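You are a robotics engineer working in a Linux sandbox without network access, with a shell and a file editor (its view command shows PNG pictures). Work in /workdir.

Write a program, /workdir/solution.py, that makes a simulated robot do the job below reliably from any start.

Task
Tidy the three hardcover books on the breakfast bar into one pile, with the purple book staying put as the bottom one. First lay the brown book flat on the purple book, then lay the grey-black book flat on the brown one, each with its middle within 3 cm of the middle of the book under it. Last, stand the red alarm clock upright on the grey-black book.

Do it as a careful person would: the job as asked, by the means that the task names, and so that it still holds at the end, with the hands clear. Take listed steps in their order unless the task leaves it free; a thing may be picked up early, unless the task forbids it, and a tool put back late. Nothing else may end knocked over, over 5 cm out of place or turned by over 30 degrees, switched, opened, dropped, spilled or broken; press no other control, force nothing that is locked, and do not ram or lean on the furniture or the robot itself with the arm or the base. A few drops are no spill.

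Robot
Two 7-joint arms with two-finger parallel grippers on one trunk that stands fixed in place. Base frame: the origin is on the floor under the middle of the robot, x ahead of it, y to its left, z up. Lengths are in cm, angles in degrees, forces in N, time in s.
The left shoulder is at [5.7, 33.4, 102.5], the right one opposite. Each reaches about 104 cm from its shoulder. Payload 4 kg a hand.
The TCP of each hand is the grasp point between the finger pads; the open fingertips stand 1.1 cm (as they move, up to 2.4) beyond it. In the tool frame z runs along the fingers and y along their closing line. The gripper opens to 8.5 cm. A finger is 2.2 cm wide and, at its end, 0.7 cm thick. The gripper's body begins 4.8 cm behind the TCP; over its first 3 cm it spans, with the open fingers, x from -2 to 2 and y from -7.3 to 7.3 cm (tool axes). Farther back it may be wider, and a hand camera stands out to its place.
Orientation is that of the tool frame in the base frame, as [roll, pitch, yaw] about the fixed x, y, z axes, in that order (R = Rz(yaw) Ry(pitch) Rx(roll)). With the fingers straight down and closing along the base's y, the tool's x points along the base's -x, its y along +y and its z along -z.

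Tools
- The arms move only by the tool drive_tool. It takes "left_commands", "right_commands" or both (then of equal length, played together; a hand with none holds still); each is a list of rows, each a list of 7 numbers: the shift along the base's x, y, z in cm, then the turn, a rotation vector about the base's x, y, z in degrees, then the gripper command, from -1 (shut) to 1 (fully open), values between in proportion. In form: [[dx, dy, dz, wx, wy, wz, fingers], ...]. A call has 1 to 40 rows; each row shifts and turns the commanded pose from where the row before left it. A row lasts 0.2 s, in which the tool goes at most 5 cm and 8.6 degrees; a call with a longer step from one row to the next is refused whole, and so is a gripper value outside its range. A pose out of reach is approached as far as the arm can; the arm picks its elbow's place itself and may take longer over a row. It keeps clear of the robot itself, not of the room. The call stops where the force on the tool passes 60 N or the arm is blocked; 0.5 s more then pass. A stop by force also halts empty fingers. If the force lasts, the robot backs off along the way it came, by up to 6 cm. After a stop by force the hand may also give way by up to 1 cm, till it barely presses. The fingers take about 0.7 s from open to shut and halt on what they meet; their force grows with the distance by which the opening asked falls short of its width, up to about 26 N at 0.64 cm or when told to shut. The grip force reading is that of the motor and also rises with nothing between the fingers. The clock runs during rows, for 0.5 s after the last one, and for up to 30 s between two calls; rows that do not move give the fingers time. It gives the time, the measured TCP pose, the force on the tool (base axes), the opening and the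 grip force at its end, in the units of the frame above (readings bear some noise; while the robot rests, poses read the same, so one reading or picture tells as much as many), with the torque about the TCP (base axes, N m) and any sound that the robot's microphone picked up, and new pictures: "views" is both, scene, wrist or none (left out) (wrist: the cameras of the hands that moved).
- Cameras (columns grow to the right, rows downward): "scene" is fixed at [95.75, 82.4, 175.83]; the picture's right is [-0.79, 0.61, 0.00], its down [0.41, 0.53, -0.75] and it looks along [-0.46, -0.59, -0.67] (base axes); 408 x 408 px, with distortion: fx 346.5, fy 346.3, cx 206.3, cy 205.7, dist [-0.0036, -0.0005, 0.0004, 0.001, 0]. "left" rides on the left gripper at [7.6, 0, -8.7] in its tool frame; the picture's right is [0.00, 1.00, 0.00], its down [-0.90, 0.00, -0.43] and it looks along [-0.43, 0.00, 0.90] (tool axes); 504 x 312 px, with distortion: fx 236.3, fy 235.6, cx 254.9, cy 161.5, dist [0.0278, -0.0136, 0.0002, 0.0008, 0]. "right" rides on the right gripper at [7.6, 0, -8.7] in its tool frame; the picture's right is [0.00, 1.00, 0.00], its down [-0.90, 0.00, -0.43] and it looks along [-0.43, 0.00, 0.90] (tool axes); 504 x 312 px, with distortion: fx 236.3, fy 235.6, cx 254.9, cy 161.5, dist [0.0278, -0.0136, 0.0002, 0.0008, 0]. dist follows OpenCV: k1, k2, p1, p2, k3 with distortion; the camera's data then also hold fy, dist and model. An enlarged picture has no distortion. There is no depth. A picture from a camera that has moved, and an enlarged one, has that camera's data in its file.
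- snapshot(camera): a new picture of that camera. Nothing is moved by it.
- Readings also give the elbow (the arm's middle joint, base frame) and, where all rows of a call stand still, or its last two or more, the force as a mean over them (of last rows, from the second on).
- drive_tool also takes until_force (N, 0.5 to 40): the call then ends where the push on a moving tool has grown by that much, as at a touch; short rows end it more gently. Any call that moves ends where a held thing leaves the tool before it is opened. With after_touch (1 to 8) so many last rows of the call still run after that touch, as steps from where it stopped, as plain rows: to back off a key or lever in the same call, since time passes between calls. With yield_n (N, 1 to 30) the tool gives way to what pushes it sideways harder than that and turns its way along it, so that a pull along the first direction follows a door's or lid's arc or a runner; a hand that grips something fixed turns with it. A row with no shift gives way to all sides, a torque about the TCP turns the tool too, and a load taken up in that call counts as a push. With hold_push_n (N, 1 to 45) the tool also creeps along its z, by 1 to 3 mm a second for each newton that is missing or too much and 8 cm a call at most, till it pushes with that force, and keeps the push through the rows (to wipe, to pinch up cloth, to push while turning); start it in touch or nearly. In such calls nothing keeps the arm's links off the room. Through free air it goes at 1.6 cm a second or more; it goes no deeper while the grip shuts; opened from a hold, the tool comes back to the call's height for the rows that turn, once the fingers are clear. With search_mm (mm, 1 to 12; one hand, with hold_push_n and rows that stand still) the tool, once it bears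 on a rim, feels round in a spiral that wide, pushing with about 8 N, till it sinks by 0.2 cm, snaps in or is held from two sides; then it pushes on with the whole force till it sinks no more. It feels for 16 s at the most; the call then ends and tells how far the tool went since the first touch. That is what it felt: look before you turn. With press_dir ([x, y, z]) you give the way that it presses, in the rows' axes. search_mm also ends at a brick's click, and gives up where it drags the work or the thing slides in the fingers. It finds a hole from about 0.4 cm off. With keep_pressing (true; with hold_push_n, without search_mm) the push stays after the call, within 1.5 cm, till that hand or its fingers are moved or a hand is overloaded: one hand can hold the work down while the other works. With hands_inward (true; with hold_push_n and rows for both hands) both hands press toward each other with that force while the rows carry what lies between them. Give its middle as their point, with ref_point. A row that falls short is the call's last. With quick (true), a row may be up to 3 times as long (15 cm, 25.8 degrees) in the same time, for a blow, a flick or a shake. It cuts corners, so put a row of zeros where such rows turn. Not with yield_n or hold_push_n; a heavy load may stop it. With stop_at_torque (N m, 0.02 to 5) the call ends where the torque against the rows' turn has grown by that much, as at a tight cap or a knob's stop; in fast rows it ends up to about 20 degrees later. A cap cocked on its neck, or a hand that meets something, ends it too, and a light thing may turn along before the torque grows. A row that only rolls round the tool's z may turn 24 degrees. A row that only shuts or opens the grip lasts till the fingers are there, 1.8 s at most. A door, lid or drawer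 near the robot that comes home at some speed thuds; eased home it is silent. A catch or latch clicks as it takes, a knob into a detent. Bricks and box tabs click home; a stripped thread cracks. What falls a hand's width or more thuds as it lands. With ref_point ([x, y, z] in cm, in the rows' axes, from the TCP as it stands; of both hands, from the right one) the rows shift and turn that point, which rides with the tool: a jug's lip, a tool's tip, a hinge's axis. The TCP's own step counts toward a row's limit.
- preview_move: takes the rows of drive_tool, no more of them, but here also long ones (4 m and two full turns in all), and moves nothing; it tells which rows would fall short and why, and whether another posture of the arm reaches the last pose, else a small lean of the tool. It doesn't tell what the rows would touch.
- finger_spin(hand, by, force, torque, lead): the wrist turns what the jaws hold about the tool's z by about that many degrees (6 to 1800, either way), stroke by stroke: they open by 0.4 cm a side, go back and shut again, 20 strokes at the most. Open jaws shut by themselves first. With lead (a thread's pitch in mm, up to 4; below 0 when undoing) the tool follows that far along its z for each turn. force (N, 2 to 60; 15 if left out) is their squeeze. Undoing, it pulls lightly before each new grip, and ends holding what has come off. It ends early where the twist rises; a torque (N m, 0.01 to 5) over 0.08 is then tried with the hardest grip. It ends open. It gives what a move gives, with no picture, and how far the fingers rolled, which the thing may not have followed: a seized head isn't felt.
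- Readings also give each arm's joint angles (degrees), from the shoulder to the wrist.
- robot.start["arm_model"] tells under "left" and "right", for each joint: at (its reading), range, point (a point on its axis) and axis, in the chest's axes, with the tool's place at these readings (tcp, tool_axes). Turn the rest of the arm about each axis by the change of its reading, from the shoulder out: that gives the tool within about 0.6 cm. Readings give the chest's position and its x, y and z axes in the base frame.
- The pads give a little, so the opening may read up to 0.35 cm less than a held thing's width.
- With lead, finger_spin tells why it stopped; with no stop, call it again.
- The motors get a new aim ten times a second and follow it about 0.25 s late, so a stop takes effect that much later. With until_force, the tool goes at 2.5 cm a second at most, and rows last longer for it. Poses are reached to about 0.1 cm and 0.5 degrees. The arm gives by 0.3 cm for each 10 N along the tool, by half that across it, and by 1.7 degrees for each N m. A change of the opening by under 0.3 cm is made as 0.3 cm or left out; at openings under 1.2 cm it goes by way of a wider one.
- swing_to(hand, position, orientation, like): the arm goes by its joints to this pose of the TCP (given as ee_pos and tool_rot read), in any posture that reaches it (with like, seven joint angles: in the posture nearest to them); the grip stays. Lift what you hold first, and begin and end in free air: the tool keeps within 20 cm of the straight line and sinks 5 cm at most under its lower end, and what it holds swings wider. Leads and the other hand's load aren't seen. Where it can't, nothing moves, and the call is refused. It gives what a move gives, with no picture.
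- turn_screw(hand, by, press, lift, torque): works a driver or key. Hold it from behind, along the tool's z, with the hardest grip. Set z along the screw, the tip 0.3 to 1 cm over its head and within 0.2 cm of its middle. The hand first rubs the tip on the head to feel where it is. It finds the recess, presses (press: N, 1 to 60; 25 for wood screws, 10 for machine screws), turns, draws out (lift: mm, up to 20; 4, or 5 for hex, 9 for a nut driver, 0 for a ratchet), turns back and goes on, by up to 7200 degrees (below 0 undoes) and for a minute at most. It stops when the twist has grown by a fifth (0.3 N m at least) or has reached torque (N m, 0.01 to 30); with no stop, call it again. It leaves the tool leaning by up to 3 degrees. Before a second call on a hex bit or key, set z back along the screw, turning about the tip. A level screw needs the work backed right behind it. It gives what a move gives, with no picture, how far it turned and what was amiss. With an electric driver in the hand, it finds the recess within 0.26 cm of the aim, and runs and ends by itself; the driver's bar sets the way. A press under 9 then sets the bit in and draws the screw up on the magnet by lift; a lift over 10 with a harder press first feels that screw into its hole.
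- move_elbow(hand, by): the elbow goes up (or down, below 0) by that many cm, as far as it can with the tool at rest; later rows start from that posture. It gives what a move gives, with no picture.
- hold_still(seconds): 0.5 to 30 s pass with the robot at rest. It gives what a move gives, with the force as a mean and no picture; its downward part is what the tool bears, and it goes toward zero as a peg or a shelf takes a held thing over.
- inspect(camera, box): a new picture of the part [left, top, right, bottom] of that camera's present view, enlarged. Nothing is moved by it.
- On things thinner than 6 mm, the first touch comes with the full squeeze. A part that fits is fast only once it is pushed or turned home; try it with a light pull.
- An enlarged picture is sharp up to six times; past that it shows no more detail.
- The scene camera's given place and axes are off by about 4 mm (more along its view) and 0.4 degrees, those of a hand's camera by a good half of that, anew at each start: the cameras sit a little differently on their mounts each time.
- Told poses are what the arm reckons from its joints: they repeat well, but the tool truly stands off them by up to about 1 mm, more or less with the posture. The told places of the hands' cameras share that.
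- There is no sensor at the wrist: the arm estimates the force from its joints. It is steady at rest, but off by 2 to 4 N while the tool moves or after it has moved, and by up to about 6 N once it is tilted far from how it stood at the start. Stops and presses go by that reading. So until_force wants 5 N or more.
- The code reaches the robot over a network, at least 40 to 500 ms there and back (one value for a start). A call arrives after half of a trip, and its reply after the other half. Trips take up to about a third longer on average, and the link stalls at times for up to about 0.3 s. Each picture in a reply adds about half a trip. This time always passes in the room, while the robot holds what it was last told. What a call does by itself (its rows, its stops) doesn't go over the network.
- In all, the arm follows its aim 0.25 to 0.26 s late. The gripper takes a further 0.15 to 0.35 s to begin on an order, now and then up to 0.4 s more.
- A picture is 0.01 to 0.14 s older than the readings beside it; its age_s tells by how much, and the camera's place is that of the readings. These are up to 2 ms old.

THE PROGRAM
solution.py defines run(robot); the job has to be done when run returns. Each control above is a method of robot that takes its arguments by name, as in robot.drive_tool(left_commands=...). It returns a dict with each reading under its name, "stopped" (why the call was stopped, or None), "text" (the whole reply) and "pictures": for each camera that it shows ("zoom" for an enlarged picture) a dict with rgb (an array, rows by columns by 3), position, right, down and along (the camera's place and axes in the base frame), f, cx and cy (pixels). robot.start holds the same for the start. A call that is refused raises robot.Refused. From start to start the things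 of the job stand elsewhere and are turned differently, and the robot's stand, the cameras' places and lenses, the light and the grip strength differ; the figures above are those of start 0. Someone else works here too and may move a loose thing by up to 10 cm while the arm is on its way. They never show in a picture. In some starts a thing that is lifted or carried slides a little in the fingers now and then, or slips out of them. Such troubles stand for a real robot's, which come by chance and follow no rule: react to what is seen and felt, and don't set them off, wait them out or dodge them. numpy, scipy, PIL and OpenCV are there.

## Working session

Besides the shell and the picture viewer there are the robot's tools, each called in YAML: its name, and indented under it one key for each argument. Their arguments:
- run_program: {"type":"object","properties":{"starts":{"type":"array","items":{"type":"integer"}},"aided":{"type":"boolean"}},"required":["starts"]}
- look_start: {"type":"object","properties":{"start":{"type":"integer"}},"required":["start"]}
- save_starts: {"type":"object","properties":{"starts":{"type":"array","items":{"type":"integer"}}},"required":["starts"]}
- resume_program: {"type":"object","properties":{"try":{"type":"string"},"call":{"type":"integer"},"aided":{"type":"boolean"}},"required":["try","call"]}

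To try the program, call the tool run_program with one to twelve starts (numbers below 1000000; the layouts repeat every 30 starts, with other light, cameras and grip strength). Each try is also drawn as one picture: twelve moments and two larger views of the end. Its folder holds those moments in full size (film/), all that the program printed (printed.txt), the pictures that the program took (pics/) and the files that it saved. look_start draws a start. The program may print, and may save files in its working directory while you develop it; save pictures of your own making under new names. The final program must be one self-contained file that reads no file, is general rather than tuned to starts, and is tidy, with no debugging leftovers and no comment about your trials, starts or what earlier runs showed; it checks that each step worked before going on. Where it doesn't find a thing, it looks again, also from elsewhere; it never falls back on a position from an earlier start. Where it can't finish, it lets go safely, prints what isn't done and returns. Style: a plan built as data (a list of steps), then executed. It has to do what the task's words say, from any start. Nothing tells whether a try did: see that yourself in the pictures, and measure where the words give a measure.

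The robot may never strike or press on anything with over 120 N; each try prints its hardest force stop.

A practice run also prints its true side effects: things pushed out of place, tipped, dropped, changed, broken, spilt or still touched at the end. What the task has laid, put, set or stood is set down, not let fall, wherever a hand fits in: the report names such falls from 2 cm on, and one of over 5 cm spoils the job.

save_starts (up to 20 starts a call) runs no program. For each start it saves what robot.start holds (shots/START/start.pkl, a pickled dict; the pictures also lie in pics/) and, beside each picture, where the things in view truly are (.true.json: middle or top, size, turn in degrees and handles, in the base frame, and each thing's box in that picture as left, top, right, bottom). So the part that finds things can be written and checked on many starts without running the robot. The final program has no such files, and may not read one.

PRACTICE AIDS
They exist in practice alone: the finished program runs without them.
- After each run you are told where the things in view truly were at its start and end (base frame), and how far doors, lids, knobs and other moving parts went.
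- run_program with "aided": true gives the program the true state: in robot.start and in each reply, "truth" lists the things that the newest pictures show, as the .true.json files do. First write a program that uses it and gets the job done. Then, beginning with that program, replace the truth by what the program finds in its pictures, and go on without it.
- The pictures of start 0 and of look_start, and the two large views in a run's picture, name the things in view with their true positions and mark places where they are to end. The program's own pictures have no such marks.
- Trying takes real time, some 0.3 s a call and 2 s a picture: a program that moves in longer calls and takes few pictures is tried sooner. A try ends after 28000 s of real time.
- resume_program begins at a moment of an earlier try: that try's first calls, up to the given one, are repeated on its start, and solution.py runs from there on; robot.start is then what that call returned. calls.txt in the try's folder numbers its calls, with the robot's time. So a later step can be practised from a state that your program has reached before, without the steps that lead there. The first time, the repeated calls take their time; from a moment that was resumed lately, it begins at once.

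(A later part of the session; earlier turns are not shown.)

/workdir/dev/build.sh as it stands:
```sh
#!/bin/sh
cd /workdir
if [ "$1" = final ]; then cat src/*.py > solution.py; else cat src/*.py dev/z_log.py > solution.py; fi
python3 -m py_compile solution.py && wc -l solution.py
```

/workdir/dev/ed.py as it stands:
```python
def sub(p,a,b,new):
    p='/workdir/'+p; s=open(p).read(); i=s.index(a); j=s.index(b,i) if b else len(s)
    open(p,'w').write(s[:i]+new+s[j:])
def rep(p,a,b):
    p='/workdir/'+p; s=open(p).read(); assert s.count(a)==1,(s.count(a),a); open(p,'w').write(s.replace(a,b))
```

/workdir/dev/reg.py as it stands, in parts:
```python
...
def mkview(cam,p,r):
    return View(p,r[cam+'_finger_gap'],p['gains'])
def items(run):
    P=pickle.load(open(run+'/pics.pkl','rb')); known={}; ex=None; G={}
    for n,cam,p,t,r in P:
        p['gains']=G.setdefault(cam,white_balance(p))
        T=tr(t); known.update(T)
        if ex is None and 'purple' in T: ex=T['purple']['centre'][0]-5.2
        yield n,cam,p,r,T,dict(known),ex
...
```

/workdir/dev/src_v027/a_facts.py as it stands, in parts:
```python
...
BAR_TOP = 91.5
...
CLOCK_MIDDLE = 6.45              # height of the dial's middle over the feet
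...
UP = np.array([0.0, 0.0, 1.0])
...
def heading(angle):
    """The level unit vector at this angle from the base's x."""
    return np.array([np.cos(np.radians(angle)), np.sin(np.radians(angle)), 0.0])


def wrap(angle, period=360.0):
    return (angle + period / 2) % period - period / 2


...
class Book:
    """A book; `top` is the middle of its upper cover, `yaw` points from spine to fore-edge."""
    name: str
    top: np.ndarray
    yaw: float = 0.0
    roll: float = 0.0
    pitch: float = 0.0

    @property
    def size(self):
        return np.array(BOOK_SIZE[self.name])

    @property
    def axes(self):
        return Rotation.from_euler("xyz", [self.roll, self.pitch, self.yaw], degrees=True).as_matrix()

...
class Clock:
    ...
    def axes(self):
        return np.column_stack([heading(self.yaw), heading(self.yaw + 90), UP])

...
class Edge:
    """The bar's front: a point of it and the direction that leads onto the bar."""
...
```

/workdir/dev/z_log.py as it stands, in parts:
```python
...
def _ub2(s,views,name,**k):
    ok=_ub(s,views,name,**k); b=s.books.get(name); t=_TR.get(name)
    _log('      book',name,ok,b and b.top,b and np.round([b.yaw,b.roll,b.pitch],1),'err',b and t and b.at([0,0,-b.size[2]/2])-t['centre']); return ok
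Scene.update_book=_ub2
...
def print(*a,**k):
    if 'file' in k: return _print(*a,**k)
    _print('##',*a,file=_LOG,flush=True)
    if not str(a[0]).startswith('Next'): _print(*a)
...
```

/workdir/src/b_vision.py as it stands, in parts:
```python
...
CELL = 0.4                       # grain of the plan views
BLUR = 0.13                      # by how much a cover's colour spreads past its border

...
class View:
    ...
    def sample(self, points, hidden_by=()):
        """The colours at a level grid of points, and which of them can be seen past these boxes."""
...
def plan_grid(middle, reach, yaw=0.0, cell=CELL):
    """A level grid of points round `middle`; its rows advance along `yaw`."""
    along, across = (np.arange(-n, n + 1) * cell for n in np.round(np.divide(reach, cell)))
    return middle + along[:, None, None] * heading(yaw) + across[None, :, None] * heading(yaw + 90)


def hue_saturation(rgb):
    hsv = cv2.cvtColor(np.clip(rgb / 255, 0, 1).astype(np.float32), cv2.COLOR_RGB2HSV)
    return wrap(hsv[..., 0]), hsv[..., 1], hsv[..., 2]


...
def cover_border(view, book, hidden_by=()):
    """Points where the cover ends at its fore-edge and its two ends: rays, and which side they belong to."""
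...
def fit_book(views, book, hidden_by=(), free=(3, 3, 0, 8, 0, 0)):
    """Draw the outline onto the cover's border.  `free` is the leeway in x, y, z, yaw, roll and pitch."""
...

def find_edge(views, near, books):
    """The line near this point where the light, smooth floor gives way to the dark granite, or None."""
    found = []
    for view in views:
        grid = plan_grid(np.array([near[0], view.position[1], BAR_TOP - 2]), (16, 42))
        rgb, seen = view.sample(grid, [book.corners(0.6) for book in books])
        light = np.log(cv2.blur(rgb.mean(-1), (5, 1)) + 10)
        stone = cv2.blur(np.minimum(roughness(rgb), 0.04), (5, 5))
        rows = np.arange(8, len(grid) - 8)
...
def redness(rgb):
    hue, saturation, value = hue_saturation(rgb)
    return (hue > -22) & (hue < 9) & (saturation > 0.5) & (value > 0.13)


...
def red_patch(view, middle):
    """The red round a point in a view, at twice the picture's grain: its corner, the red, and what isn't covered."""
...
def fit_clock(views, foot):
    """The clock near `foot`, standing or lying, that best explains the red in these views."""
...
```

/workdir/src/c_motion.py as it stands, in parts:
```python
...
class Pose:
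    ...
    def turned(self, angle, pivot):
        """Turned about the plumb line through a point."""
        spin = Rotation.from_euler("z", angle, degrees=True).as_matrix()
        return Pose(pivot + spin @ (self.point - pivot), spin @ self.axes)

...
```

View /tmp/m.png

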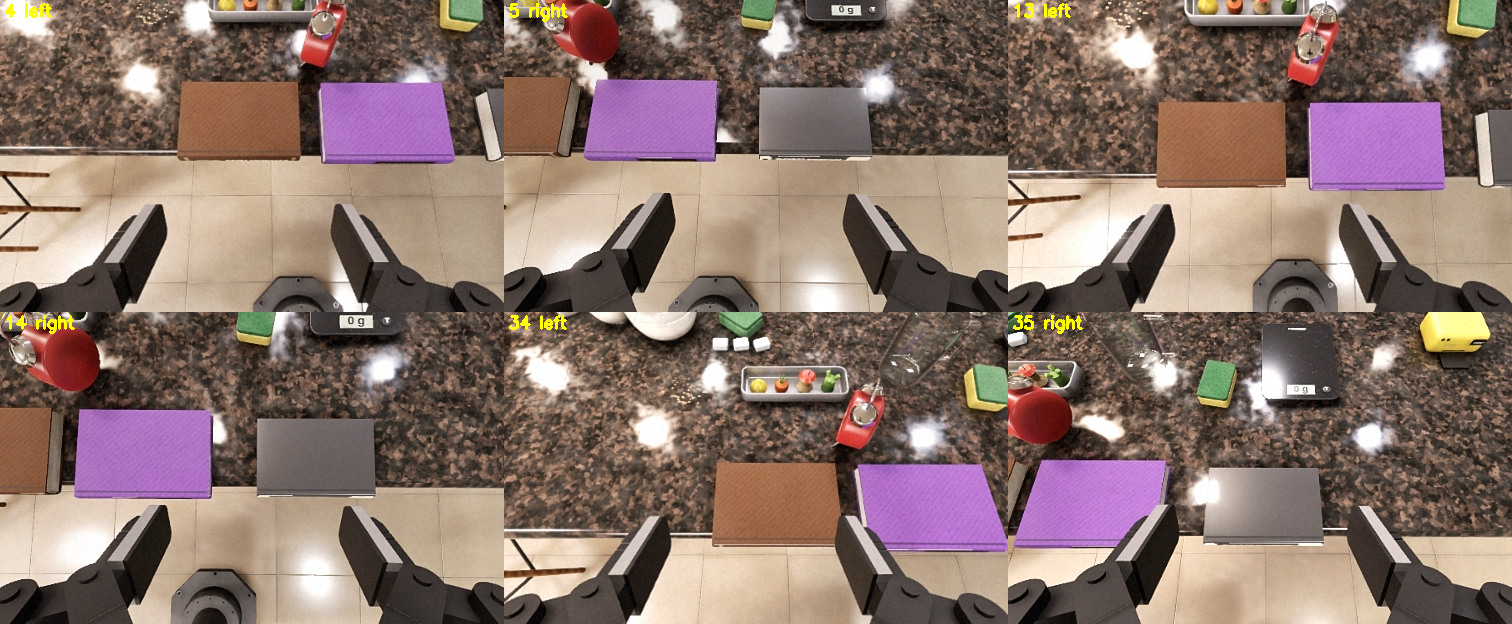

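```bash
cd /workdir; cat > dev/p76.py <<'EOF'
exec(open('/workdir/dev/reg.py').read().split("if __name__")[0])
V={}
for n,cam,p,r,T,known,ex in items('/workdir/runs/033_start76'):
    if n>35: break
    V[n]=(mkview(cam,p,r),p['gains'])
k='purple'
b=Book(k,np.array([71.5,-2.4,94.4]))
edge=Edge(np.array([66.2,0,BAR_TOP]),0.0)
for n,(v,g) in V.items():
    rays,sides=cover_border(v,b)
    f,sup=fit_book([v],b)
    rgb,seen=v.sample(plan_grid(b.top,(5,8)))
    h,s,val=hue_saturation(rgb)
    print(n,g,[(int((sides==x).all(1).sum())) for x in((0,1),(1,1),(1,-1))],sup,(f.top-b.top)[:2],round(f.yaw,1),'hsv',np.median(h),np.median(s),np.median(val),'sd',rgb.std((0,1)))
for a,c in((4,5),(7,8),(13,14),(16,17),(19,20),(34,35)):
    f,sup=fit_book([V[a][0],V[c][0]],b); print(a,c,sup,(f.top-b.top)[:2],round(f.yaw,1))
    f,sup=fit_book([V[a][0],V[c][0]],b,free=(3,3,1,8,0,0)); print('   z free',sup,(f.top-b.top),round(f.yaw,1))
EOF
python3 dev/p76.py
```

```text
4 [0.93 1.02 1.06] [35, 22, 10] [35, 20, 22] [-0.51  1.05] -0.4 hsv -89.33859 0.45212603 0.82096297 sd [3.52 3.85 3.8 ]
5 [0.93 1.03 1.05] [36, 22, 22] [36, 22, 22] [0.61 0.14] -0.2 hsv -88.24225 0.41899818 0.7888874 sd [3.69 4.23 4.27]
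7 [0.93 1.02 1.06] [35, 22, 0] [36, 21, 22] [-0.56  1.07] -0.2 hsv -89.16293 0.4624168 0.8623516 sd [5.08 5.24 5.45]
8 [0.93 1.03 1.05] [36, 22, 22] [36, 22, 21] [0.77 0.22] -0.6 hsv -87.77582 0.43843535 0.7322487 sd [3.7  3.87 4.24]
10 [0.93 1.02 1.06] [36, 22, 22] [36, 18, 22] [-0.41  0.99] -0.2 hsv -89.35187 0.4521582 0.80837345 sd [3.58 3.89 3.78]
11 [0.93 1.03 1.05] [36, 22, 22] [36, 22, 22] [0.55 0.13] -0.3 hsv -88.2731 0.42963848 0.8231784 sd [3.26 3.57 3.67]
13 [0.93 1.02 1.06] [36, 22, 22] [36, 20, 22] [-0.4   0.99] 0.0 hsv -89.361176 0.44935164 0.8649489 sd [3.53 3.8  3.75]
14 [0.93 1.03 1.05] [36, 22, 22] [36, 22, 21] [0.53 0.13] -0.1 hsv -88.23486 0.4302725 0.8021605 sd [3.16 3.49 3.48]
16 [0.93 1.02 1.06] [35, 11, 12] [36, 10, 21] [-0.48  1.08] -0.1 hsv -89.18475 0.45962286 0.84326035 sd [4.95 5.44 5.36]
17 [0.93 1.03 1.05] [36, 22, 11] [36, 22, 12] [0.54 0.41] -0.4 hsv -87.93628 0.4328101 0.7433943 sd [11.18  8.01 15.18]
19 [0.93 1.02 1.06] [36, 22, 22] [36, 22, 22] [-0.37  0.85] -0.1 hsv -89.32529 0.45248196 0.8302407 sd [4.76 5.21 4.97]
20 [0.93 1.03 1.05] [36, 22, 22] [36, 22, 22] [0.57 0.08] -0.4 hsv -88.06824 0.43427446 0.7760575 sd [4.58 4.86 4.91]
22 [0.93 1.02 1.06] [36, 22, 22] [36, 20, 22] [-0.38  0.97] -0.1 hsv -89.345276 0.45069867 0.8134263 sd [3.53 3.87 3.72]
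23 [0.93 1.03 1.05] [36, 22, 22] [36, 22, 21] [0.59 0.12] -0.3 hsv -88.19452 0.43076098 0.7636063 sd [3.19 3.48 3.49]
25 [0.93 1.02 1.06] [35, 11, 4] [36, 10, 21] [-0.44  1.12] 0.1 hsv -89.07803 0.46233386 0.7917985 sd [4.81 5.33 5.32]
26 [0.93 1.03 1.05] [36, 22, 11] [36, 22, 12] [0.55 0.45] -0.5 hsv -88.01596 0.42966518 0.8386195 sd [13.17  9.26 18.04]
28 [0.93 1.02 1.06] [35, 22, 22] [36, 22, 22] [-0.38  0.85] -0.2 hsv -89.241 0.45274583 0.8071072 sd [4.61 5.11 4.8 ]
29 [0.93 1.03 1.05] [36, 22, 22] [36, 22, 22] [0.59 0.11] -0.4 hsv -88.020905 0.43482903 0.7597701 sd [4.41 4.83 4.78]
31 [0.93 1.02 1.06] [35, 22, 22] [36, 20, 22] [-0.4   0.91] 0.0 hsv -89.419586 0.44926828 0.85135716 sd [3.56 3.88 3.81]
32 [0.93 1.03 1.05] [36, 22, 22] [36, 22, 22] [0.58 0.14] -0.1 hsv -88.21274 0.4287868 0.8143216 sd [3.33 3.67 3.62]
34 [0.93 1.02 1.06] [35, 11, 4] [36, 5, 21] [-0.44  1.13] -0.0 hsv -89.24951 0.458409 0.8652087 sd [5.25 5.8  5.68]
35 [0.93 1.03 1.05] [36, 22, 11] [36, 22, 11] [0.59 0.49] -0.4 hsv -88.18869 0.42808408 0.88128376 sd [13.66  9.43 18.88]
4 5 [5, 18, 1] [0.25 0.53] 0.2
   z free [2, 40, 24] [ 0.63  0.6  -0.63] 0.0
7 8 [0, 15, 3] [0.09 0.56] 0.0
   z free [0, 44, 38] [ 0.53  0.66 -0.55] 0.2
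13 14 [0, 8, 1] [0.08 0.5 ] -0.3
   z free [0, 43, 22] [ 0.27  0.6  -0.6 ] -0.2
16 17 [0, 33, 6] [0.04 0.68] -0.8
   z free [0, 33, 32] [ 0.18  0.75 -0.36] -0.6
19 20 [0, 11, 3] [0.1  0.44] -0.2
   z free [0, 43, 34] [ 0.3   0.49 -0.68] -0.2
34 35 [0, 32, 3] [0.09 0.75] -0.6
   z free [1, 33, 33] [ 0.23  0.82 -0.33] -0.5
```

```bash
cd /workdir; grep -n "free=\|\.roll\|\.pitch\|roll=\|pitch=" src/*.py; cp -r src dev/src_v033; cat dev/ed.py; cat dev/reg2.py; nproc
```

```text
src/a_facts.py:64:        return Rotation.from_euler("xyz", [self.roll, self.pitch, self.yaw], degrees=True).as_matrix()
src/a_facts.py:78:        return np.linspace(corners, np.roll(corners, 1, 0), 40).reshape(-1, 3)
src/b_vision.py:131:def fit_book(views, book, hidden_by=(), free=(3, 3, 0, 8, 0, 0)):
src/b_vision.py:136:                       roll=start.roll + change[4], pitch=start.pitch + change[5])
src/c_motion.py:46:def pointing(azimuth, dip, roll=0.0):
def sub(p,a,b,new):
    p='/workdir/'+p; s=open(p).read(); i=s.index(a); j=s.index(b,i) if b else len(s)
    open(p,'w').write(s[:i]+new+s[j:])
def rep(p,a,b):
    p='/workdir/'+p; s=open(p).read(); assert s.count(a)==1,(s.count(a),a); open(p,'w').write(s.replace(a,b))
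"""Replay the surveys of saved runs (pairs of lookout views) through Scene, against the truth."""
import sys
exec(open('/workdir/dev/reg.py').read().split("if __name__")[0])
def one(run):
    L=list(items(run)); out=[]; sc=Scene(None)
    for a,b in zip(L,L[1:]):
        if not(a[1]=='left' and b[1]=='right' and b[0]==a[0]+1) or b[6] is None: continue
        known=b[5]; V=[mkview(x[1],x[2],x[3]) for x in (a,b)]
        if len(known)<4 or abs(V[0].axes[2,2])<0.995: continue
        sc.edge=Edge(np.array([b[6],0,BAR_TOP]),0.0)
        for k in PILE:
            t=np.array(known[k]['centre'])+[0,0,BOOK_SIZE[k][2]/2]
            if k in sc.books and np.linalg.norm(sc.books[k].top-t)>12: sc.books[k]=Book(k,t+[1,-1,0])
        ct=np.array(known['clock']['centre'])-7.6*UP
        if sc.clock and np.linalg.norm(sc.clock.foot-ct)>9 and known['clock']['tilt']<20: sc.clock=replace(sc.clock,foot=ct+[1,1,0])
        if 'purple' not in sc.books: sc.update_book(V,'purple',True)
        t0=time.process_time()
        ok=sc.update_clock(V); c=sc.clock
        e=np.linalg.norm((c.foot-ct)[:2]) if ok else np.nan
        out.append((run[-12:],a[0],'clock',e if known['clock']['tilt']<20 else 0,ok and (round(c.match,2),c.upright),known['clock']['tilt']))
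        for k in reversed(PILE):
            ok=sc.update_book(V,k,True)
            e=np.linalg.norm(sc.books[k].at([0,0,-BOOK_SIZE[k][2]/2])-known[k]['centre']) if ok else np.nan
            out.append((run[-12:],a[0],k,e,sc.is_covered(k),round(time.process_time()-t0,1)))
    return out
if __name__=='__main__':
    runs=[r for a in sys.argv[1:] for r in sorted(glob.glob('/workdir/runs/'+a))]
    with Pool() as pool: R=sum(pool.map(one,runs,1),[])
    for k in PILE+('clock',):
        E=np.array([r[3] for r in R if r[2]==k]); print(k,len(E),'unseen',np.isnan(E).sum(),'wrong',(E>1.0).sum(),'median',np.nanmedian(E).round(2))
    print('upright match',np.percentile([r[4][0] for r in R if r[2]=='clock' and r[4] and r[5]<20],[0,5,50,100]), 'time',np.percentile([r[5] for r in R if r[2]=='purple'],[50,100]))
    for r in [r for r in R if not r[3]<1.0 or r[2]=='clock' and (r[5]>20 or not r[4][1])][:40]: print(*r)
2
```

```bash
cd /workdir; time python3 dev/reg2.py '033_*' '028_*' > /tmp/before.txt; cat /tmp/before.txt
```

```text
purple 205 unseen 13 wrong 0 median 0.29
brown 205 unseen 0 wrong 6 median 0.28
grey-black 205 unseen 0 wrong 4 median 0.27
clock 205 unseen 0 wrong 1 median 0.38
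upright match [0.47 0.62 0.71 0.86] time [0.8 2.6]
/033_start76 10 purple nan False 2.6
/033_start76 13 purple nan False 1.4
/033_start76 19 purple nan False 1.2
/033_start76 22 purple nan False 1.4
/033_start76 28 purple nan False 1.3
/033_start76 31 purple nan False 1.5
/033_start76 63 brown 3.1549716685070197 False 0.7
/033_start76 63 purple nan False 1.5
/033_start76 74 brown 4.130395721487045 False 1.4
/033_start76 74 purple nan False 2.2
/033_start76 105 grey-black 3.2174886188898797 False 0.6
/033_start76 105 brown 4.130395721487045 True 0.8
/033_start76 105 purple nan False 1.5
/033_start76 116 grey-black 4.182823518913707 False 0.6
/033_start76 116 brown 4.130395721487045 True 0.7
/033_start76 116 purple nan False 1.4
/033_start76 130 grey-black 4.1855427182223615 False 0.4
/033_start76 130 brown 4.130395721487045 True 0.5
/033_start76 130 purple nan False 1.2
/033_start76 157 clock 1.4225860209658416 (np.float64(0.47), True) 4
/033_start76 157 grey-black 3.1645161398551154 False 0.6
/033_start76 157 brown 4.130395721487045 True 0.7
/033_start76 157 purple nan False 1.5
/033_start91 7 purple nan False 2.5
real	1m49.689s
user	3m27.317s
sys	0m7.610s
```

```bash
cd /workdir; cat > /tmp/e.py <<'EOF'
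exec(open('/workdir/dev/ed.py').read())
rep('src/a_facts.py','''    yaw: float = 0.0
    roll: float = 0.0
    pitch: float = 0.0
''','''    yaw: float = 0.0
''')
rep('src/a_facts.py','''        return Rotation.from_euler("xyz", [self.roll, self.pitch, self.yaw], degrees=True).as_matrix()''','''        return level_axes(self.yaw)''')
rep('src/a_facts.py','''        return np.column_stack([heading(self.yaw), heading(self.yaw + 90), UP])''','''        return level_axes(self.yaw)''')
rep('src/a_facts.py','''def wrap(angle''','''def level_axes(yaw):
    """The base's axes turned about the upright."""
    return np.column_stack([heading(yaw), heading(yaw + 90), UP])


def wrap(angle''')
rep('src/c_motion.py','''        spin = Rotation.from_euler("z", angle, degrees=True).as_matrix()
''','''        spin = level_axes(angle)
''')
sub('src/b_vision.py','def fit_book(','def find_edge(','''def fit_book(views, book, hidden_by=()):
    """Draw the outline onto the cover's border; also count the points that bear out the fore-edge and each end."""
    leeway = np.r_[3.0, 3.0, 8.0, np.full(2 * len(views), CAMERA_ERROR)]      # x, y, yaw, and each view's own x and y

    def posed(change, error=(0, 0)):
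        return replace(book, top=book.top + np.r_[change[:2] + error, 0], yaw=book.yaw + change[2])

    def as_seen(change):
        return [posed(change, error) for error in change[3:].reshape(-1, 2)]

    def misses(change):
        found = []
        for view, trial, (rays, sides) in zip(views, as_seen(change), borders):
            origin, rays = (view.position - trial.top) @ trial.axes, rays @ trial.axes
            hits = origin - rays * origin[2] / rays[:, 2:]
            found.append(hits[np.arange(len(hits)), sides[:, 0]] * sides[:, 1] - trial.size[sides[:, 0]] / 2 - BLUR)
        return np.concatenate(found)

    change = np.zeros(len(leeway))
    for _ in range(3):
        borders = [cover_border(view, trial, hidden_by) for view, trial in zip(views, as_seen(change))]
        change = least_squares(lambda change: np.r_[0.1 * change / leeway, misses(change)], change,
                               loss="soft_l1", f_scale=0.1, x_scale=leeway).x
    borne_out = np.concatenate([sides for _, sides in borders])[np.abs(misses(change)) < 0.3]
    return posed(change), [int((borne_out == side).all(1).sum()) for side in ((0, 1), (1, 1), (1, -1))]


''')
rep('src/b_vision.py','''BLUR = 0.13 ''','''CAMERA_ERROR = 0.4               # by how much a hand's camera may misplace what lies on the bar
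BLUR = 0.13 ''')
rep('dev/z_log.py','np.round([b.yaw,b.roll,b.pitch],1)','np.round(b.yaw,1)')
EOF
python3 /tmp/e.py; time python3 dev/reg2.py '033_*' '028_*'
```

```text
purple 205 unseen 0 wrong 0 median 0.29
brown 205 unseen 0 wrong 0 median 0.23
grey-black 205 unseen 0 wrong 0 median 0.24
clock 205 unseen 0 wrong 0 median 0.38
upright match [0.59 0.62 0.71 0.86] time [0.7 2.3]
real	1m42.569s
user	3m15.126s
sys	0m6.595s
```

```bash
cd /workdir; time python3 dev/reg2.py '029_*' '027_*' '023_*' '024_*' '025_*' '026_*'; cp src/b_vision.py /tmp/bnew.py
```

```text
purple 348 unseen 0 wrong 6 median 0.29
brown 348 unseen 0 wrong 0 median 0.23
grey-black 348 unseen 0 wrong 0 median 0.24
clock 348 unseen 0 wrong 3 median 0.34
upright match [0.57 0.61 0.7  0.83] time [0.8 2.3]
/029_start67 158 clock 0 (np.float64(0.58), False) 90
/029_start67 161 clock 0 (np.float64(0.7), False) 90
/029_start67 164 clock 0 (np.float64(0.71), False) 90
/029_start67 167 clock 0 (np.float64(0.71), False) 90
/029_start67 170 clock 0 (np.float64(0.71), False) 90
/029_start70 7 clock 1.0119862292525028 (np.float64(0.82), True) 4
/029_start70 39 clock 1.034584011581126 (np.float64(0.82), True) 4
/029_start70 79 clock 1.0354392199921174 (np.float64(0.82), True) 4
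/023_start18 111 clock 0 False 38
/023_start18 117 clock 0 False 41
/023_start18 120 clock 0 False 36
/023_start18 126 clock 0 False 40
/023_start18 129 clock 0 False 36
/023_start18 135 clock 0 False 39
/023_start18 138 clock 0 False 35
/023_start18 144 clock 0 False 39
/023_start18 147 clock 0 False 35
/023_start18 153 clock 0 False 38
/026_start16 95 purple 1.3801806528430554 True 0.6
/026_start16 106 purple 1.3801806528430554 True 0.6
/026_start16 136 purple 1.3801806528430554 True 0.6
/026_start16 147 purple 1.3801806528430554 True 0.6
/026_start16 161 purple 1.3801806528430554 True 0.6
/026_start16 185 purple 1.3801806528430554 True 0.7
real	2m55.965s
user	5m37.290s
sys	0m11.194s
```

```bash
cd /workdir; python3 dev/reg.py '033_*' | head -20; sh dev/build.sh
```

```text
purple 107 unseen [0 0 0 0] wrong [4 4 4 4] median 0.43
brown 224 unseen [5 5 5 5] wrong [2 3 3 4] median 0.34
grey-black 247 unseen [24 33 32 28] wrong [ 6  7 16 13] median 0.34
033_start49 4 left grey-black [497. 122.] [1.   1.   1.   1.01]
033_start74 4 left grey-black [537. 177.] [ nan  nan 2.51  nan]
033_start75 4 left grey-black [534. 149.] [2.32 2.32 2.32 2.29]
033_start76 4 left purple [390. 119.] [1.19 1.2  1.2  1.2 ]
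033_start76 7 left purple [415.  86.] [1.23 1.25 1.25 1.25]
033_start76 8 right brown [-24.  83.] [1.08 1.09 1.08 1.08]
033_start76 10 left purple [376. 149.] [1.08 1.1  1.09 1.1 ]
033_start76 16 left purple [430. 189.] [1.2  1.22 1.22 1.22]
033_start76 20 right brown [-10. 110.] [0.79 0.78 0.78 4.28]
033_start76 38 left grey-black [526. 149.] [1.14  nan 1.2  1.17]
033_start76 40 left grey-black [526. 149.] [1.14  nan 1.16 1.17]
033_start76 49 left grey-black [526. 149.] [1.15  nan 1.21 1.18]
033_start76 54 left grey-black [526. 149.] [1.16 1.2  1.2  1.2 ]
033_start76 63 left brown [387. 170.] [0.99 1.05 1.01 1.05]
033_start77 14 left grey-black [522. 146.] [0.08 0.14 2.07  nan]
033_start77 16 left grey-black [522. 146.] [0.09 2.08 2.08 2.08]
033_start77 25 left grey-black [522. 146.] [0.09  nan 2.09  nan]
1286 solution.py
```

run_program:
  starts: [76,94,95,96,98,99,100,101,102,103,104,105]
  aided: true

```text
start 76: the program ran to its end; ended at 225 s after 140 calls; force stops 0; side effects: none; picture: runs/034_start76/film.png
truly, at the start (base frame, cm): book middle [71.8, 24.5, 93.2], turned -46.0 degrees; book middle [71.5, -2.4, 93.0], turned 0.0 degrees; book middle [71.0, -32.0, 93.1], turned 0.0 degrees; alarm clock middle [86.7, 9.4, 99.1], turned 157.0 degrees
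truly, at the end (base frame, cm): book middle [71.1, -2.3, 96.1], turned -4.0 degrees; book middle [71.5, -2.4, 93.0], turned -2.0 degrees; book middle [71.6, -2.3, 99.4], turned -6.0 degrees; alarm clock middle [71.4, -0.9, 108.6], turned 119.0 degrees
truly, parts that move: kitchen scale tare button slides from 0 (shut) to 2 (open) mm: -0 at the start, -0 to -0 on the way, -0 at the end
Done: the books are piled and the clock stands on them.

start 94: the program ran to its end; ended at 227 s after 136 calls; force stops 0; side effects: none; picture: runs/034_start94/film.png
truly, at the start (base frame, cm): book middle [61.8, 24.5, 93.2], turned -46.0 degrees; book middle [61.5, -2.4, 93.0], turned 0.0 degrees; book middle [61.0, -32.0, 93.1], turned 0.0 degrees; alarm clock middle [76.4, 6.3, 99.1], turned -126.0 degrees
truly, at the end (base frame, cm): book middle [61.2, -2.4, 96.1], turned 3.0 degrees; book middle [61.5, -2.4, 93.0], turned 1.0 degrees; book middle [61.0, -2.7, 99.4], turned 3.0 degrees; alarm clock middle [60.8, -3.0, 108.6], turned -124.0 degrees
truly, parts that move: kitchen scale tare button slides from 0 (shut) to 2 (open) mm: -0 at the start, -0 to -0 on the way, -0 at the end
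Trouble: the brown book has been moved
Done: the books are piled and the clock stands on them.

start 95: the program ran to its end; ended at 186 s after 115 calls; force stops 0; side effects: none; picture: runs/034_start95/film.png
truly, at the start (base frame, cm): book middle [61.8, 34.5, 93.2], turned -46.0 degrees; book middle [61.5, 7.6, 93.0], turned 0.0 degrees; book middle [61.0, -22.0, 93.1], turned 0.0 degrees; alarm clock middle [75.9, -10.4, 99.1], turned 165.0 degrees
truly, at the end (base frame, cm): book middle [61.5, 7.5, 96.1], turned -1.0 degrees; book middle [61.5, 7.6, 93.0], turned 0.0 degrees; book middle [61.4, 7.5, 99.4], turned -2.0 degrees; alarm clock middle [60.8, 8.4, 108.6], turned 161.0 degrees
truly, parts that move: kitchen scale tare button slides from 0 (shut) to 2 (open) mm: -0 at the start, -0 to -0 on the way, -0 at the end; kitchen faucet tap lever turns from 0 (shut) to 40 (open) degrees: -0 at the start, -0 to -0 on the way, -0 at the end
Done: the books are piled and the clock stands on them.

start 96: the program ran to its end; ended at 228 s after 136 calls; force stops 0; side effects: none; picture: runs/034_start96/film.png
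truly, at the start (base frame, cm): book middle [66.8, 34.5, 93.2], turned -46.0 degrees; book middle [66.5, 7.6, 93.0], turned 0.0 degrees; book middle [66.0, -22.0, 93.1], turned 0.0 degrees; alarm clock middle [81.6, 20.0, 99.1], turned 158.0 degrees
truly, at the end (base frame, cm): book middle [66.8, 7.5, 96.1], turned 23.0 degrees; book middle [66.5, 7.6, 93.0], turned -1.0 degrees; book middle [67.2, 7.5, 99.4], turned 22.0 degrees; alarm clock middle [66.9, 8.2, 108.6], turned -149.0 degrees
truly, parts that move: kitchen scale tare button slides from 0 (shut) to 2 (open) mm: -0 at the start, -0 to -0 on the way, -0 at the end
Done: the books are piled and the clock stands on them.

start 98: the program ran to its end; ended at 287 s after 140 calls; force stops 0; side effects: none; picture: runs/034_start98/film.png
truly, at the start (base frame, cm): book middle [71.8, 24.5, 93.2], turned -46.0 degrees; book middle [71.5, -2.4, 93.0], turned 0.0 degrees; book middle [71.0, -32.0, 93.1], turned 0.0 degrees; alarm clock middle [90.4, -10.5, 99.1], turned -21.0 degrees
truly, at the end (base frame, cm): book middle [71.0, -2.4, 96.1], turned -1.0 degrees; book middle [71.5, -2.4, 93.0], turned 0.0 degrees; book middle [70.8, -2.4, 99.4], turned -2.0 degrees; alarm clock middle [69.9, -2.1, 108.6], turned -41.0 degrees
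truly, parts that move: kitchen scale tare button slides from 0 (shut) to 2 (open) mm: -0 at the start, -0 to -0 on the way, -0 at the end; kitchen faucet tap lever turns from 0 (shut) to 40 (open) degrees: -0 at the start, -0 to -0 on the way, -0 at the end; kitchen faucet spout turns from 0 (shut) to 60 (open) degrees: 40 at the start, 40 to 40 on the way, 40 at the end
Done: the books are piled and the clock stands on them.

start 99: the program ran to its end; ended at 278 s after 152 calls; force stops 0; side effects: none; picture: runs/034_start99/film.png
truly, at the start (base frame, cm): book middle [71.8, 34.5, 93.2], turned -46.0 degrees; book middle [71.5, 7.6, 93.0], turned 0.0 degrees; book middle [71.0, -22.0, 93.1], turned 0.0 degrees; alarm clock middle [86.3, 1.8, 99.1], turned -31.0 degrees
truly, at the end (base frame, cm): book middle [71.1, 7.7, 96.1], turned -1.0 degrees; book middle [71.5, 7.6, 93.0], turned -1.0 degrees; book middle [70.7, 7.5, 99.4], turned -3.0 degrees; alarm clock middle [70.1, 8.5, 108.6], turned -33.0 degrees
truly, parts that move: kitchen scale tare button slides from 0 (shut) to 2 (open) mm: -0 at the start, -0 to -0 on the way, -0 at the end; kitchen faucet tap lever turns from 0 (shut) to 40 (open) degrees: -0 at the start, -0 to -0 on the way, -0 at the end
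Trouble: the brown book has been moved
Done: the books are piled and the clock stands on them.

start 100: the program ran to its end; ended at 190 s after 115 calls; force stops 0; side effects: none; picture: runs/034_start100/film.png
truly, at the start (base frame, cm): book middle [66.8, 29.5, 93.2], turned -46.0 degrees; book middle [66.5, 2.6, 93.0], turned 0.0 degrees; book middle [66.0, -27.0, 93.1], turned 0.0 degrees; alarm clock middle [80.0, -21.9, 99.1], turned 61.0 degrees
truly, at the end (base frame, cm): book middle [66.5, 2.8, 96.1], turned -3.0 degrees; book middle [66.5, 2.6, 93.0], turned -2.0 degrees; book middle [66.8, 3.0, 99.4], turned -3.0 degrees; alarm clock middle [66.6, 3.1, 108.6], turned 60.0 degrees
truly, parts that move: kitchen scale tare button slides from 0 (shut) to 2 (open) mm: -0 at the start, -0 to -0 on the way, -0 at the end; kitchen faucet tap lever turns from 0 (shut) to 40 (open) degrees: -0 at the start, -0 to -0 on the way, -0 at the end
Done: the books are piled and the clock stands on them.

start 101: the program ran to its end; ended at 233 s after 141 calls; force stops 0; side effects: none; picture: runs/034_start101/film.png
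truly, at the start (base frame, cm): book middle [66.8, 24.5, 93.2], turned -46.0 degrees; book middle [66.5, -2.4, 93.0], turned 0.0 degrees; book middle [66.0, -32.0, 93.1], turned 0.0 degrees; alarm clock middle [80.3, -18.5, 99.1], turned -65.0 degrees
truly, at the end (base frame, cm): book middle [66.5, -2.8, 96.1], turned 2.0 degrees; book middle [66.5, -2.4, 93.0], turned 2.0 degrees; book middle [66.5, -2.9, 99.4], turned 3.0 degrees; alarm clock middle [66.5, -3.0, 108.6], turned -68.0 degrees
truly, parts that move: kitchen scale tare button slides from 0 (shut) to 2 (open) mm: -0 at the start, -0 to -0 on the way, -0 at the end; kitchen faucet tap lever turns from 0 (shut) to 40 (open) degrees: -0 at the start, -0 to -0 on the way, -0 at the end
Trouble: the clock has been moved
Trouble: the clock has been moved
Done: the books are piled and the clock stands on them.

start 102: the program ran to its end; ended at 288 s after 137 calls; force stops 0; side effects: none; picture: runs/034_start102/film.png
truly, at the start (base frame, cm): book middle [61.8, 29.5, 93.2], turned -46.0 degrees; book middle [61.5, 2.6, 93.0], turned 0.0 degrees; book middle [61.0, -27.0, 93.1], turned 0.0 degrees; alarm clock middle [76.1, 14.6, 99.1], turned -151.0 degrees
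truly, at the end (base frame, cm): book middle [61.2, 2.7, 96.1], turned 1.0 degrees; book middle [61.5, 2.6, 93.0], turned 0.0 degrees; book middle [60.8, 2.1, 99.4], turned 0.0 degrees; alarm clock middle [60.1, 3.3, 108.6], turned -150.0 degrees
truly, parts that move: kitchen scale tare button slides from 0 (shut) to 2 (open) mm: -0 at the start, -0 to -0 on the way, -0 at the end
Trouble: the grey-black book has slipped in the fingers
Done: the books are piled and the clock stands on them.

start 103: the program ran to its end; ended at 245 s after 117 calls; force stops 0; side effects: none; picture: runs/034_start103/film.png
truly, at the start (base frame, cm): book middle [66.8, 34.5, 93.2], turned -46.0 degrees; book middle [66.5, 7.6, 93.0], turned 0.0 degrees; book middle [66.0, -22.0, 93.1], turned 0.0 degrees; alarm clock middle [84.4, -0.8, 99.1], turned -162.0 degrees
truly, at the end (base frame, cm): book middle [66.3, 7.7, 96.1], turned 3.0 degrees; book middle [66.5, 7.6, 93.0], turned 1.0 degrees; book middle [66.2, 7.4, 99.4], turned 4.0 degrees; alarm clock middle [65.7, 7.0, 108.6], turned -147.0 degrees
truly, parts that move: kitchen scale tare button slides from 0 (shut) to 2 (open) mm: -0 at the start, -0 to -0 on the way, -0 at the end; kitchen faucet tap lever turns from 0 (shut) to 40 (open) degrees: -0 at the start, -0 to -0 on the way, -0 at the end; kitchen faucet spout turns from 0 (shut) to 60 (open) degrees: 40 at the start, 40 to 40 on the way, 40 at the end
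Done: the books are piled and the clock stands on them.

start 104: the program ran to its end; ended at 267 s after 153 calls; force stops 0; side effects: none; picture: runs/034_start104/film.png
truly, at the start (base frame, cm): book middle [61.8, 29.5, 93.2], turned -46.0 degrees; book middle [61.5, 2.6, 93.0], turned 0.0 degrees; book middle [61.0, -27.0, 93.1], turned 0.0 degrees; alarm clock middle [77.6, -7.6, 99.1], turned -175.0 degrees
truly, at the end (base frame, cm): book middle [61.6, 2.0, 96.1], turned 6.0 degrees; book middle [61.5, 2.6, 93.0], turned 4.0 degrees; book middle [61.4, 1.8, 99.4], turned 7.0 degrees; alarm clock middle [61.3, 1.4, 108.6], turned -130.0 degrees
truly, parts that move: kitchen scale tare button slides from 0 (shut) to 2 (open) mm: -0 at the start, -0 to -0 on the way, -0 at the end; kitchen faucet tap lever turns from 0 (shut) to 40 (open) degrees: -0 at the start, -0 to -0 on the way, -0 at the end
Trouble: the brown book has been moved
Done: the books are piled and the clock stands on them.

start 105: the program ran to its end; ended at 251 s after 132 calls; force stops 0; side effects: none; picture: runs/034_start105/film.png
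truly, at the start (base frame, cm): book middle [66.8, 29.5, 93.2], turned -46.0 degrees; book middle [66.5, 2.6, 93.0], turned 0.0 degrees; book middle [66.0, -27.0, 93.1], turned 0.0 degrees; alarm clock middle [79.9, -14.4, 99.1], turned 6.0 degrees
truly, at the end (base frame, cm): book middle [66.2, 2.9, 96.1], turned 0.0 degrees; book middle [66.5, 2.6, 93.0], turned -1.0 degrees; book middle [66.2, 2.8, 99.4], turned 1.0 degrees; alarm clock middle [66.8, 2.4, 108.6], turned 51.0 degrees
truly, parts that move: kitchen scale tare button slides from 0 (shut) to 2 (open) mm: -0 at the start, -0 to -0 on the way, -0 at the end; kitchen faucet tap lever turns from 0 (shut) to 40 (open) degrees: -0 at the start, -0 to -0 on the way, -0 at the end
Done: the books are piled and the clock stands on them.
```

View /workdir/runs/034_start96/film.png

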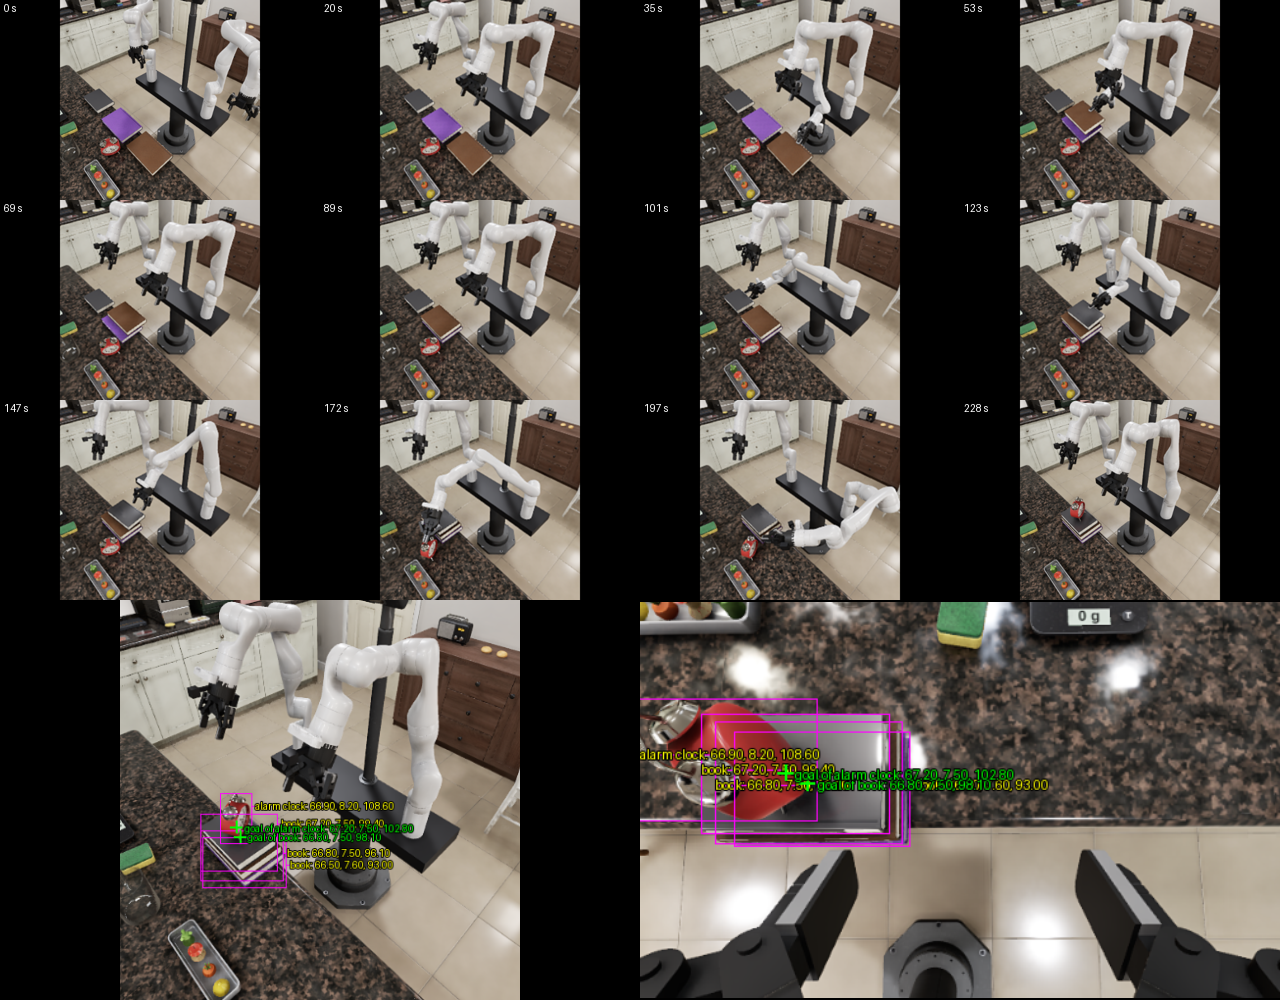

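```bash
cd /workdir; grep -n "##\|clock" runs/034_start101/log.txt | cut -c1-210 | tail -62
```

```text
5:4 snap left ['first_look', 'views_from', 'view'] TRUTH brown=[66.8, 24.5, 93.2] yaw-46.0 tilt90 z[91.5, 94.9] purple=[66.5, -2.4, 93.0] yaw0.0 tilt90 z[91.5, 94.4] grey-black=[66.0, -32.0, 93.1] yaw0.0 tilt90
15:      clock True [ 80.6  -18.43  91.5 ] [-63.39   0.47   1.  ] err (array([0.3 , 0.07, 0.1 ]), 2)
19:## Next: lay the brown book on the purple book
55:      clock True [ 80.62 -18.47  91.5 ] [-63.78   0.49   1.  ] err (array([0.32, 0.03, 0.1 ]), 1)
59:## Next: centre the brown book on the purple book
72:      clock True [ 80.62 -18.52  91.5 ] [-63.74   0.5    1.  ] err (array([ 0.32, -0.02,  0.1 ]), 1)
76:## Next: lay the grey-black book on the brown book
114:      clock True [ 80.63 -18.57  91.5 ] [-64.16   0.49   1.  ] err (array([ 0.33, -0.07,  0.1 ]), 1)
118:## Next: centre the grey-black book on the brown book
131:      clock True [ 80.63 -18.52  91.5 ] [-64.36   0.5    1.  ] err (array([ 0.33, -0.02,  0.1 ]), 1)
135:## Next: stand the alarm clock on the grey-black book
136:94 t=151.6 stand_clock>move left n=3 p=[58.29, 27.64, 124.01] r=[156.9, -28.1, 11.2] F=[-1.2, -1.7, -0.2] gap=8.53 q=[-4, 8, 3, 73, -23, 71, 3] 
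137:95 t=153.3 stand_clock>hook_clock>move right n=5 p=[70.11, -23.63, 115.61] r=[179.8, -50.1, 25.6] F=[-1.8, -0.3, 2.5] gap=8.53 q=[-29, 21, -40, 86, -7, 30, 27] 
138:96 snap right ['stand_clock', 'hook_clock', 'view'] 
139:      clock False [ 80.63 -18.52  91.5 ] [-64.36   0.5    1.  ] err (array([ 0.33, -0.02,  0.1 ]), 1)
140:## Trouble: the clock has been moved
146:      clock True [ 80.63 -18.46  91.5 ] [-64.34   0.5    1.  ] err (array([0.33, 0.04, 0.1 ]), 1)
150:## Next: stand the alarm clock on the grey-black book
154:104 t=166.4 stand_clock>move left n=3 p=[58.27, 27.73, 124.05] r=[157.2, -28.2, 11.1] F=[-0.8, -0.1, 0.5] gap=8.53 q=[2, 8, 10, 73, -24, 71, 4] 
155:105 t=168.8 stand_clock>hook_clock>move right n=5 p=[70.14, -23.39, 115.57] r=[179.9, -49.8, 25.7] F=[-2.6, 0.4, 2.1] gap=8.53 q=[-21, 19, -28, 86, -17, 32, 34] 
156:106 snap right ['stand_clock', 'hook_clock', 'view'] 
157:      clock False [ 80.63 -18.46  91.5 ] [-64.34   0.5    1.  ] err (array([0.33, 0.04, 0.1 ]), 1)
158:## Trouble: the clock has been moved
164:      clock True [ 80.64 -18.54  91.5 ] [-63.92   0.5    1.  ] err (array([ 0.34, -0.04,  0.1 ]), 1)
168:## Next: stand the alarm clock on the grey-black book
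169:111 t=176.1 stand_clock>move left n=3 p=[58.23, 27.74, 124.05] r=[157.4, -28.1, 11.1] F=[-1.1, 0.0, 0.4] gap=8.53 q=[1, 8, 8, 73, -23, 71, 4] 
170:112 t=177.7 stand_clock>hook_clock>move right n=5 p=[70.12, -23.65, 115.65] r=[180.0, -50.1, 26.3] F=[-2.2, 1.0, 1.5] gap=8.53 q=[-31, 22, -42, 85, -6, 31, 27] 
171:113 snap right ['stand_clock', 'hook_clock', 'view'] 
172:      clock True [ 80.8  -18.86  91.5 ] [-67.65   0.47   1.  ] err (array([ 0.5 , -0.36,  0.1 ]), -3)
173:114 t=181.0 stand_clock>hook_clock>move right n=12 p=[69.06, -23.64, 110.57] r=[108.3, 0.1, 112.6] F=[-2.5, -0.2, 2.5] gap=1.85 q=[-33, 24, -39, 115, 32, -24, 80] 
174:115 snap right ['stand_clock', 'hook_clock', 'view'] 
175:      clock True [ 80.83 -18.28  91.5 ] [-66.36   0.61   1.  ] err (array([0.53, 0.22, 0.1 ]), -1)
176:      clock True [ 80.75 -18.42  91.5 ] [-66.16   0.47   1.  ] err (array([0.45, 0.08, 0.1 ]), -1)
177:116 t=182.9 stand_clock>hook_clock>move right n=3 p=[76.15, -20.32, 108.1] r=[108.3, 0.0, 112.7] F=[-3.0, 0.7, 2.5] gap=1.85 q=[-19, 32, -30, 104, 25, -22, 87] 
178:117 snap right ['stand_clock', 'hook_clock', 'view'] 
179:      clock True [ 80.72 -18.17  91.5 ] [-67.7    0.65   1.  ] err (array([0.42, 0.33, 0.1 ]), -3)
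180:      clock True [ 80.75 -18.31  91.5 ] [-67.04   0.52   1.  ] err (array([0.45, 0.19, 0.1 ]), -2)
181:118 t=184.8 stand_clock>hook_clock>move right n=1 p=[76.59, -20.11, 108.05] r=[108.2, 0.0, 112.6] F=[-2.9, 1.1, 2.3] gap=1.85 q=[-18, 33, -30, 103, 24, -22, 87] 
182:119 t=186.1 hook_clock>take_handle>move right n=4 p=[79.63, -18.81, 106.91] r=[108.3, 0.0, 112.6] F=[-2.7, -0.4, 2.8] gap=1.85 q=[-14, 37, -27, 98, 23, -21, 88] 
183:120 t=188.6 hook_clock>take_handle>open_to right n=4 p=[79.68, -18.83, 106.97] r=[108.3, 0.0, 112.6] F=[-2.4, -0.2, 0.1] gap=0.36 q=[-14, 37, -27, 98, 23, -21, 88] 
184:121 t=191.5 stand_clock>move right n=8 p=[79.64, -18.81, 117.9] r=[108.3, 0.0, 112.6] F=[-2.7, -0.3, 0.1] gap=0.36 q=[-22, 31, -41, 88, 30, -3, 82] 
185:122 t=194.9 stand_clock>move right n=14 p=[66.51, -3.15, 117.91] r=[108.3, 0.2, 110.2] F=[-2.3, -0.2, 0.1] gap=0.36 q=[50, 16, 25, 105, -21, -11, 103] 
186:123 snap left ['stand_clock', 'view'] TRUTH clock=[67.1, -2.8, 110.2] yaw-68.0 tilt2 z[102.4, 118.0]
190:126 t=199.5 stand_clock>set_down>bear_on right n=1 p=[66.42, -3.1, 116.46] r=[108.1, 0.2, 110.2] F=[-2.7, -0.9, 3.5] gap=0.36 q=[48, 16, 22, 107, -19, -14, 100] 
191:127 t=200.7 stand_clock>move right n=3 p=[65.49, -3.48, 116.36] r=[108.1, 0.2, 110.2] F=[-1.9, 0.2, 2.5] gap=0.36 q=[49, 15, 23, 109, -19, -15, 101] 
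192:128 t=202.4 stand_clock>unhook_clock>open_to right n=4 p=[65.49, -3.5, 116.26] r=[108.1, 0.2, 110.2] F=[-1.9, -0.1, 3.5] gap=1.81 q=[49, 16, 23, 109, -19, -15, 101] 
193:129 t=204.5 stand_clock>unhook_clock>move right n=7 p=[61.4, -4.94, 117.33] r=[108.1, 0.2, 110.2] F=[-2.4, 0.1, 2.1] gap=1.81 q=[58, 9, 29, 115, -27, -16, 109] 
194:130 snap right ['stand_clock', 'unhook_clock', 'view'] TRUTH clock=[66.5, -3.0, 108.6] yaw-68.0 tilt4 z[100.7, 116.4]
195:      clock True [ 67.04  -2.68 101.  ] [-69.32   0.65   1.  ] err (array([0.54, 0.32, 0.1 ]), -1)
210:      clock True [ 66.79  -3.12 101.  ] [-68.26   0.64   1.  ] err (array([ 0.29, -0.12,  0.1 ]), 0)
214:## Done: the books are piled and the clock stands on them.
```

```bash
cd /workdir; cat > dev/ck.py <<'EOF'
"""ck.py RUN:n ... -> /tmp/m.png: the red that the clock's finder sees"""
import sys
sys.argv,args=sys.argv[:1],sys.argv[1:]
exec(open('/workdir/dev/reg.py').read().split("if __name__")[0])
tiles=[]
for a in args:
    run,n0=a.split(':')
    for n,cam,p,r,T,known,ex in items('/workdir/runs/'+run.replace('_','_start')):
        if n!=int(n0): continue
        v=mkview(cam,p,r); foot=np.array(known['clock']['centre'])-7.6*UP
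        corner,red,free=red_patch(v,foot+CLOCK_MIDDLE*UP)
        steps=np.arange(len(red),dtype=np.float32)*0.5-0.25
        px=(np.stack(np.meshgrid(steps,steps),-1)+corner).astype(np.float32)
        rgb=cv2.remap(v.rgb,px,None,cv2.INTER_LINEAR); raw=cv2.remap(p['rgb'],px,None,cv2.INTER_LINEAR)
        c=fit_clock([v],foot)
        h,s,val=hue_saturation(rgb); m=(h>-35)&(h<20)&(s>0.3)&(cv2.dilate(red,np.ones((9,9)))>0)
        print(a,p['gains'],round(c.match,2),(c.foot-foot)[:2],round(wrap(c.yaw-known['clock']['yaw'])),'h',np.percentile(h[m],[5,50,95]),'s',np.percentile(s[m],[5,25,50,95]),'v',np.percentile(val[m],[5,50,95]))
        t=[cv2.resize(x,(250,250)) for x in(raw,np.clip(rgb,0,255).astype(np.uint8),np.dstack([red*255,(redness(rgb)*255).astype(np.uint8),(1-free)*120]).astype(np.uint8))]
        cv2.putText(t[0],a,(3,12),0,0.45,(255,255,0),1)
        tiles.append(np.vstack(t))
cv2.imwrite('/tmp/m.png',np.hstack(tiles)[:,:,::-1])
EOF
grep -n "snap" runs/034_start101/log.txt | sed -n 5,7p | cut -c1-80; python3 dev/ck.py 034_101:10 034_101:11 034_101:96 034_101:113 034_101:115 034_101:117
```

```text
13:10 snap left ['survey', 'views_from', 'view'] 
14:11 snap right ['survey', 'views_from', 'view'] 
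22:14 snap left ['lay_book', 'take_book', 'view'] 
034_101:10 [0.94 1.   1.07] 0.61 [0.17 0.64] 3 h [-1.58  2.24 13.23] s [0.39 0.52 0.62 0.74] v [0.22 0.74 0.86]
034_101:11 [0.97 0.99 1.04] 0.42 [ 0.29 -0.16] 1 h [-2.6   2.87 14.43] s [0.35 0.48 0.58 0.77] v [0.12 0.52 0.85]
034_101:96 [0.97 0.99 1.04] 0.34 [ 0.6 -0.3] -4 h [ 1.08  3.47 13.35] s [0.36 0.49 0.61 0.81] v [0.11 0.5  0.87]
034_101:113 [0.97 0.99 1.04] 0.47 [ 0.51 -0.34] -2 h [ 1.35  3.69 13.9 ] s [0.34 0.48 0.59 0.79] v [0.15 0.52 0.82]
034_101:115 [0.97 0.99 1.04] 0.61 [0.53 0.22] -2 h [ 1.28  4.04 13.94] s [0.36 0.53 0.64 0.86] v [0.21 0.57 0.96]
034_101:117 [0.97 0.99 1.04] 0.65 [0.41 0.34] -2 h [ 1.29  3.5  11.94] s [0.4  0.61 0.69 0.85] v [0.19 0.57 0.9 ]
```

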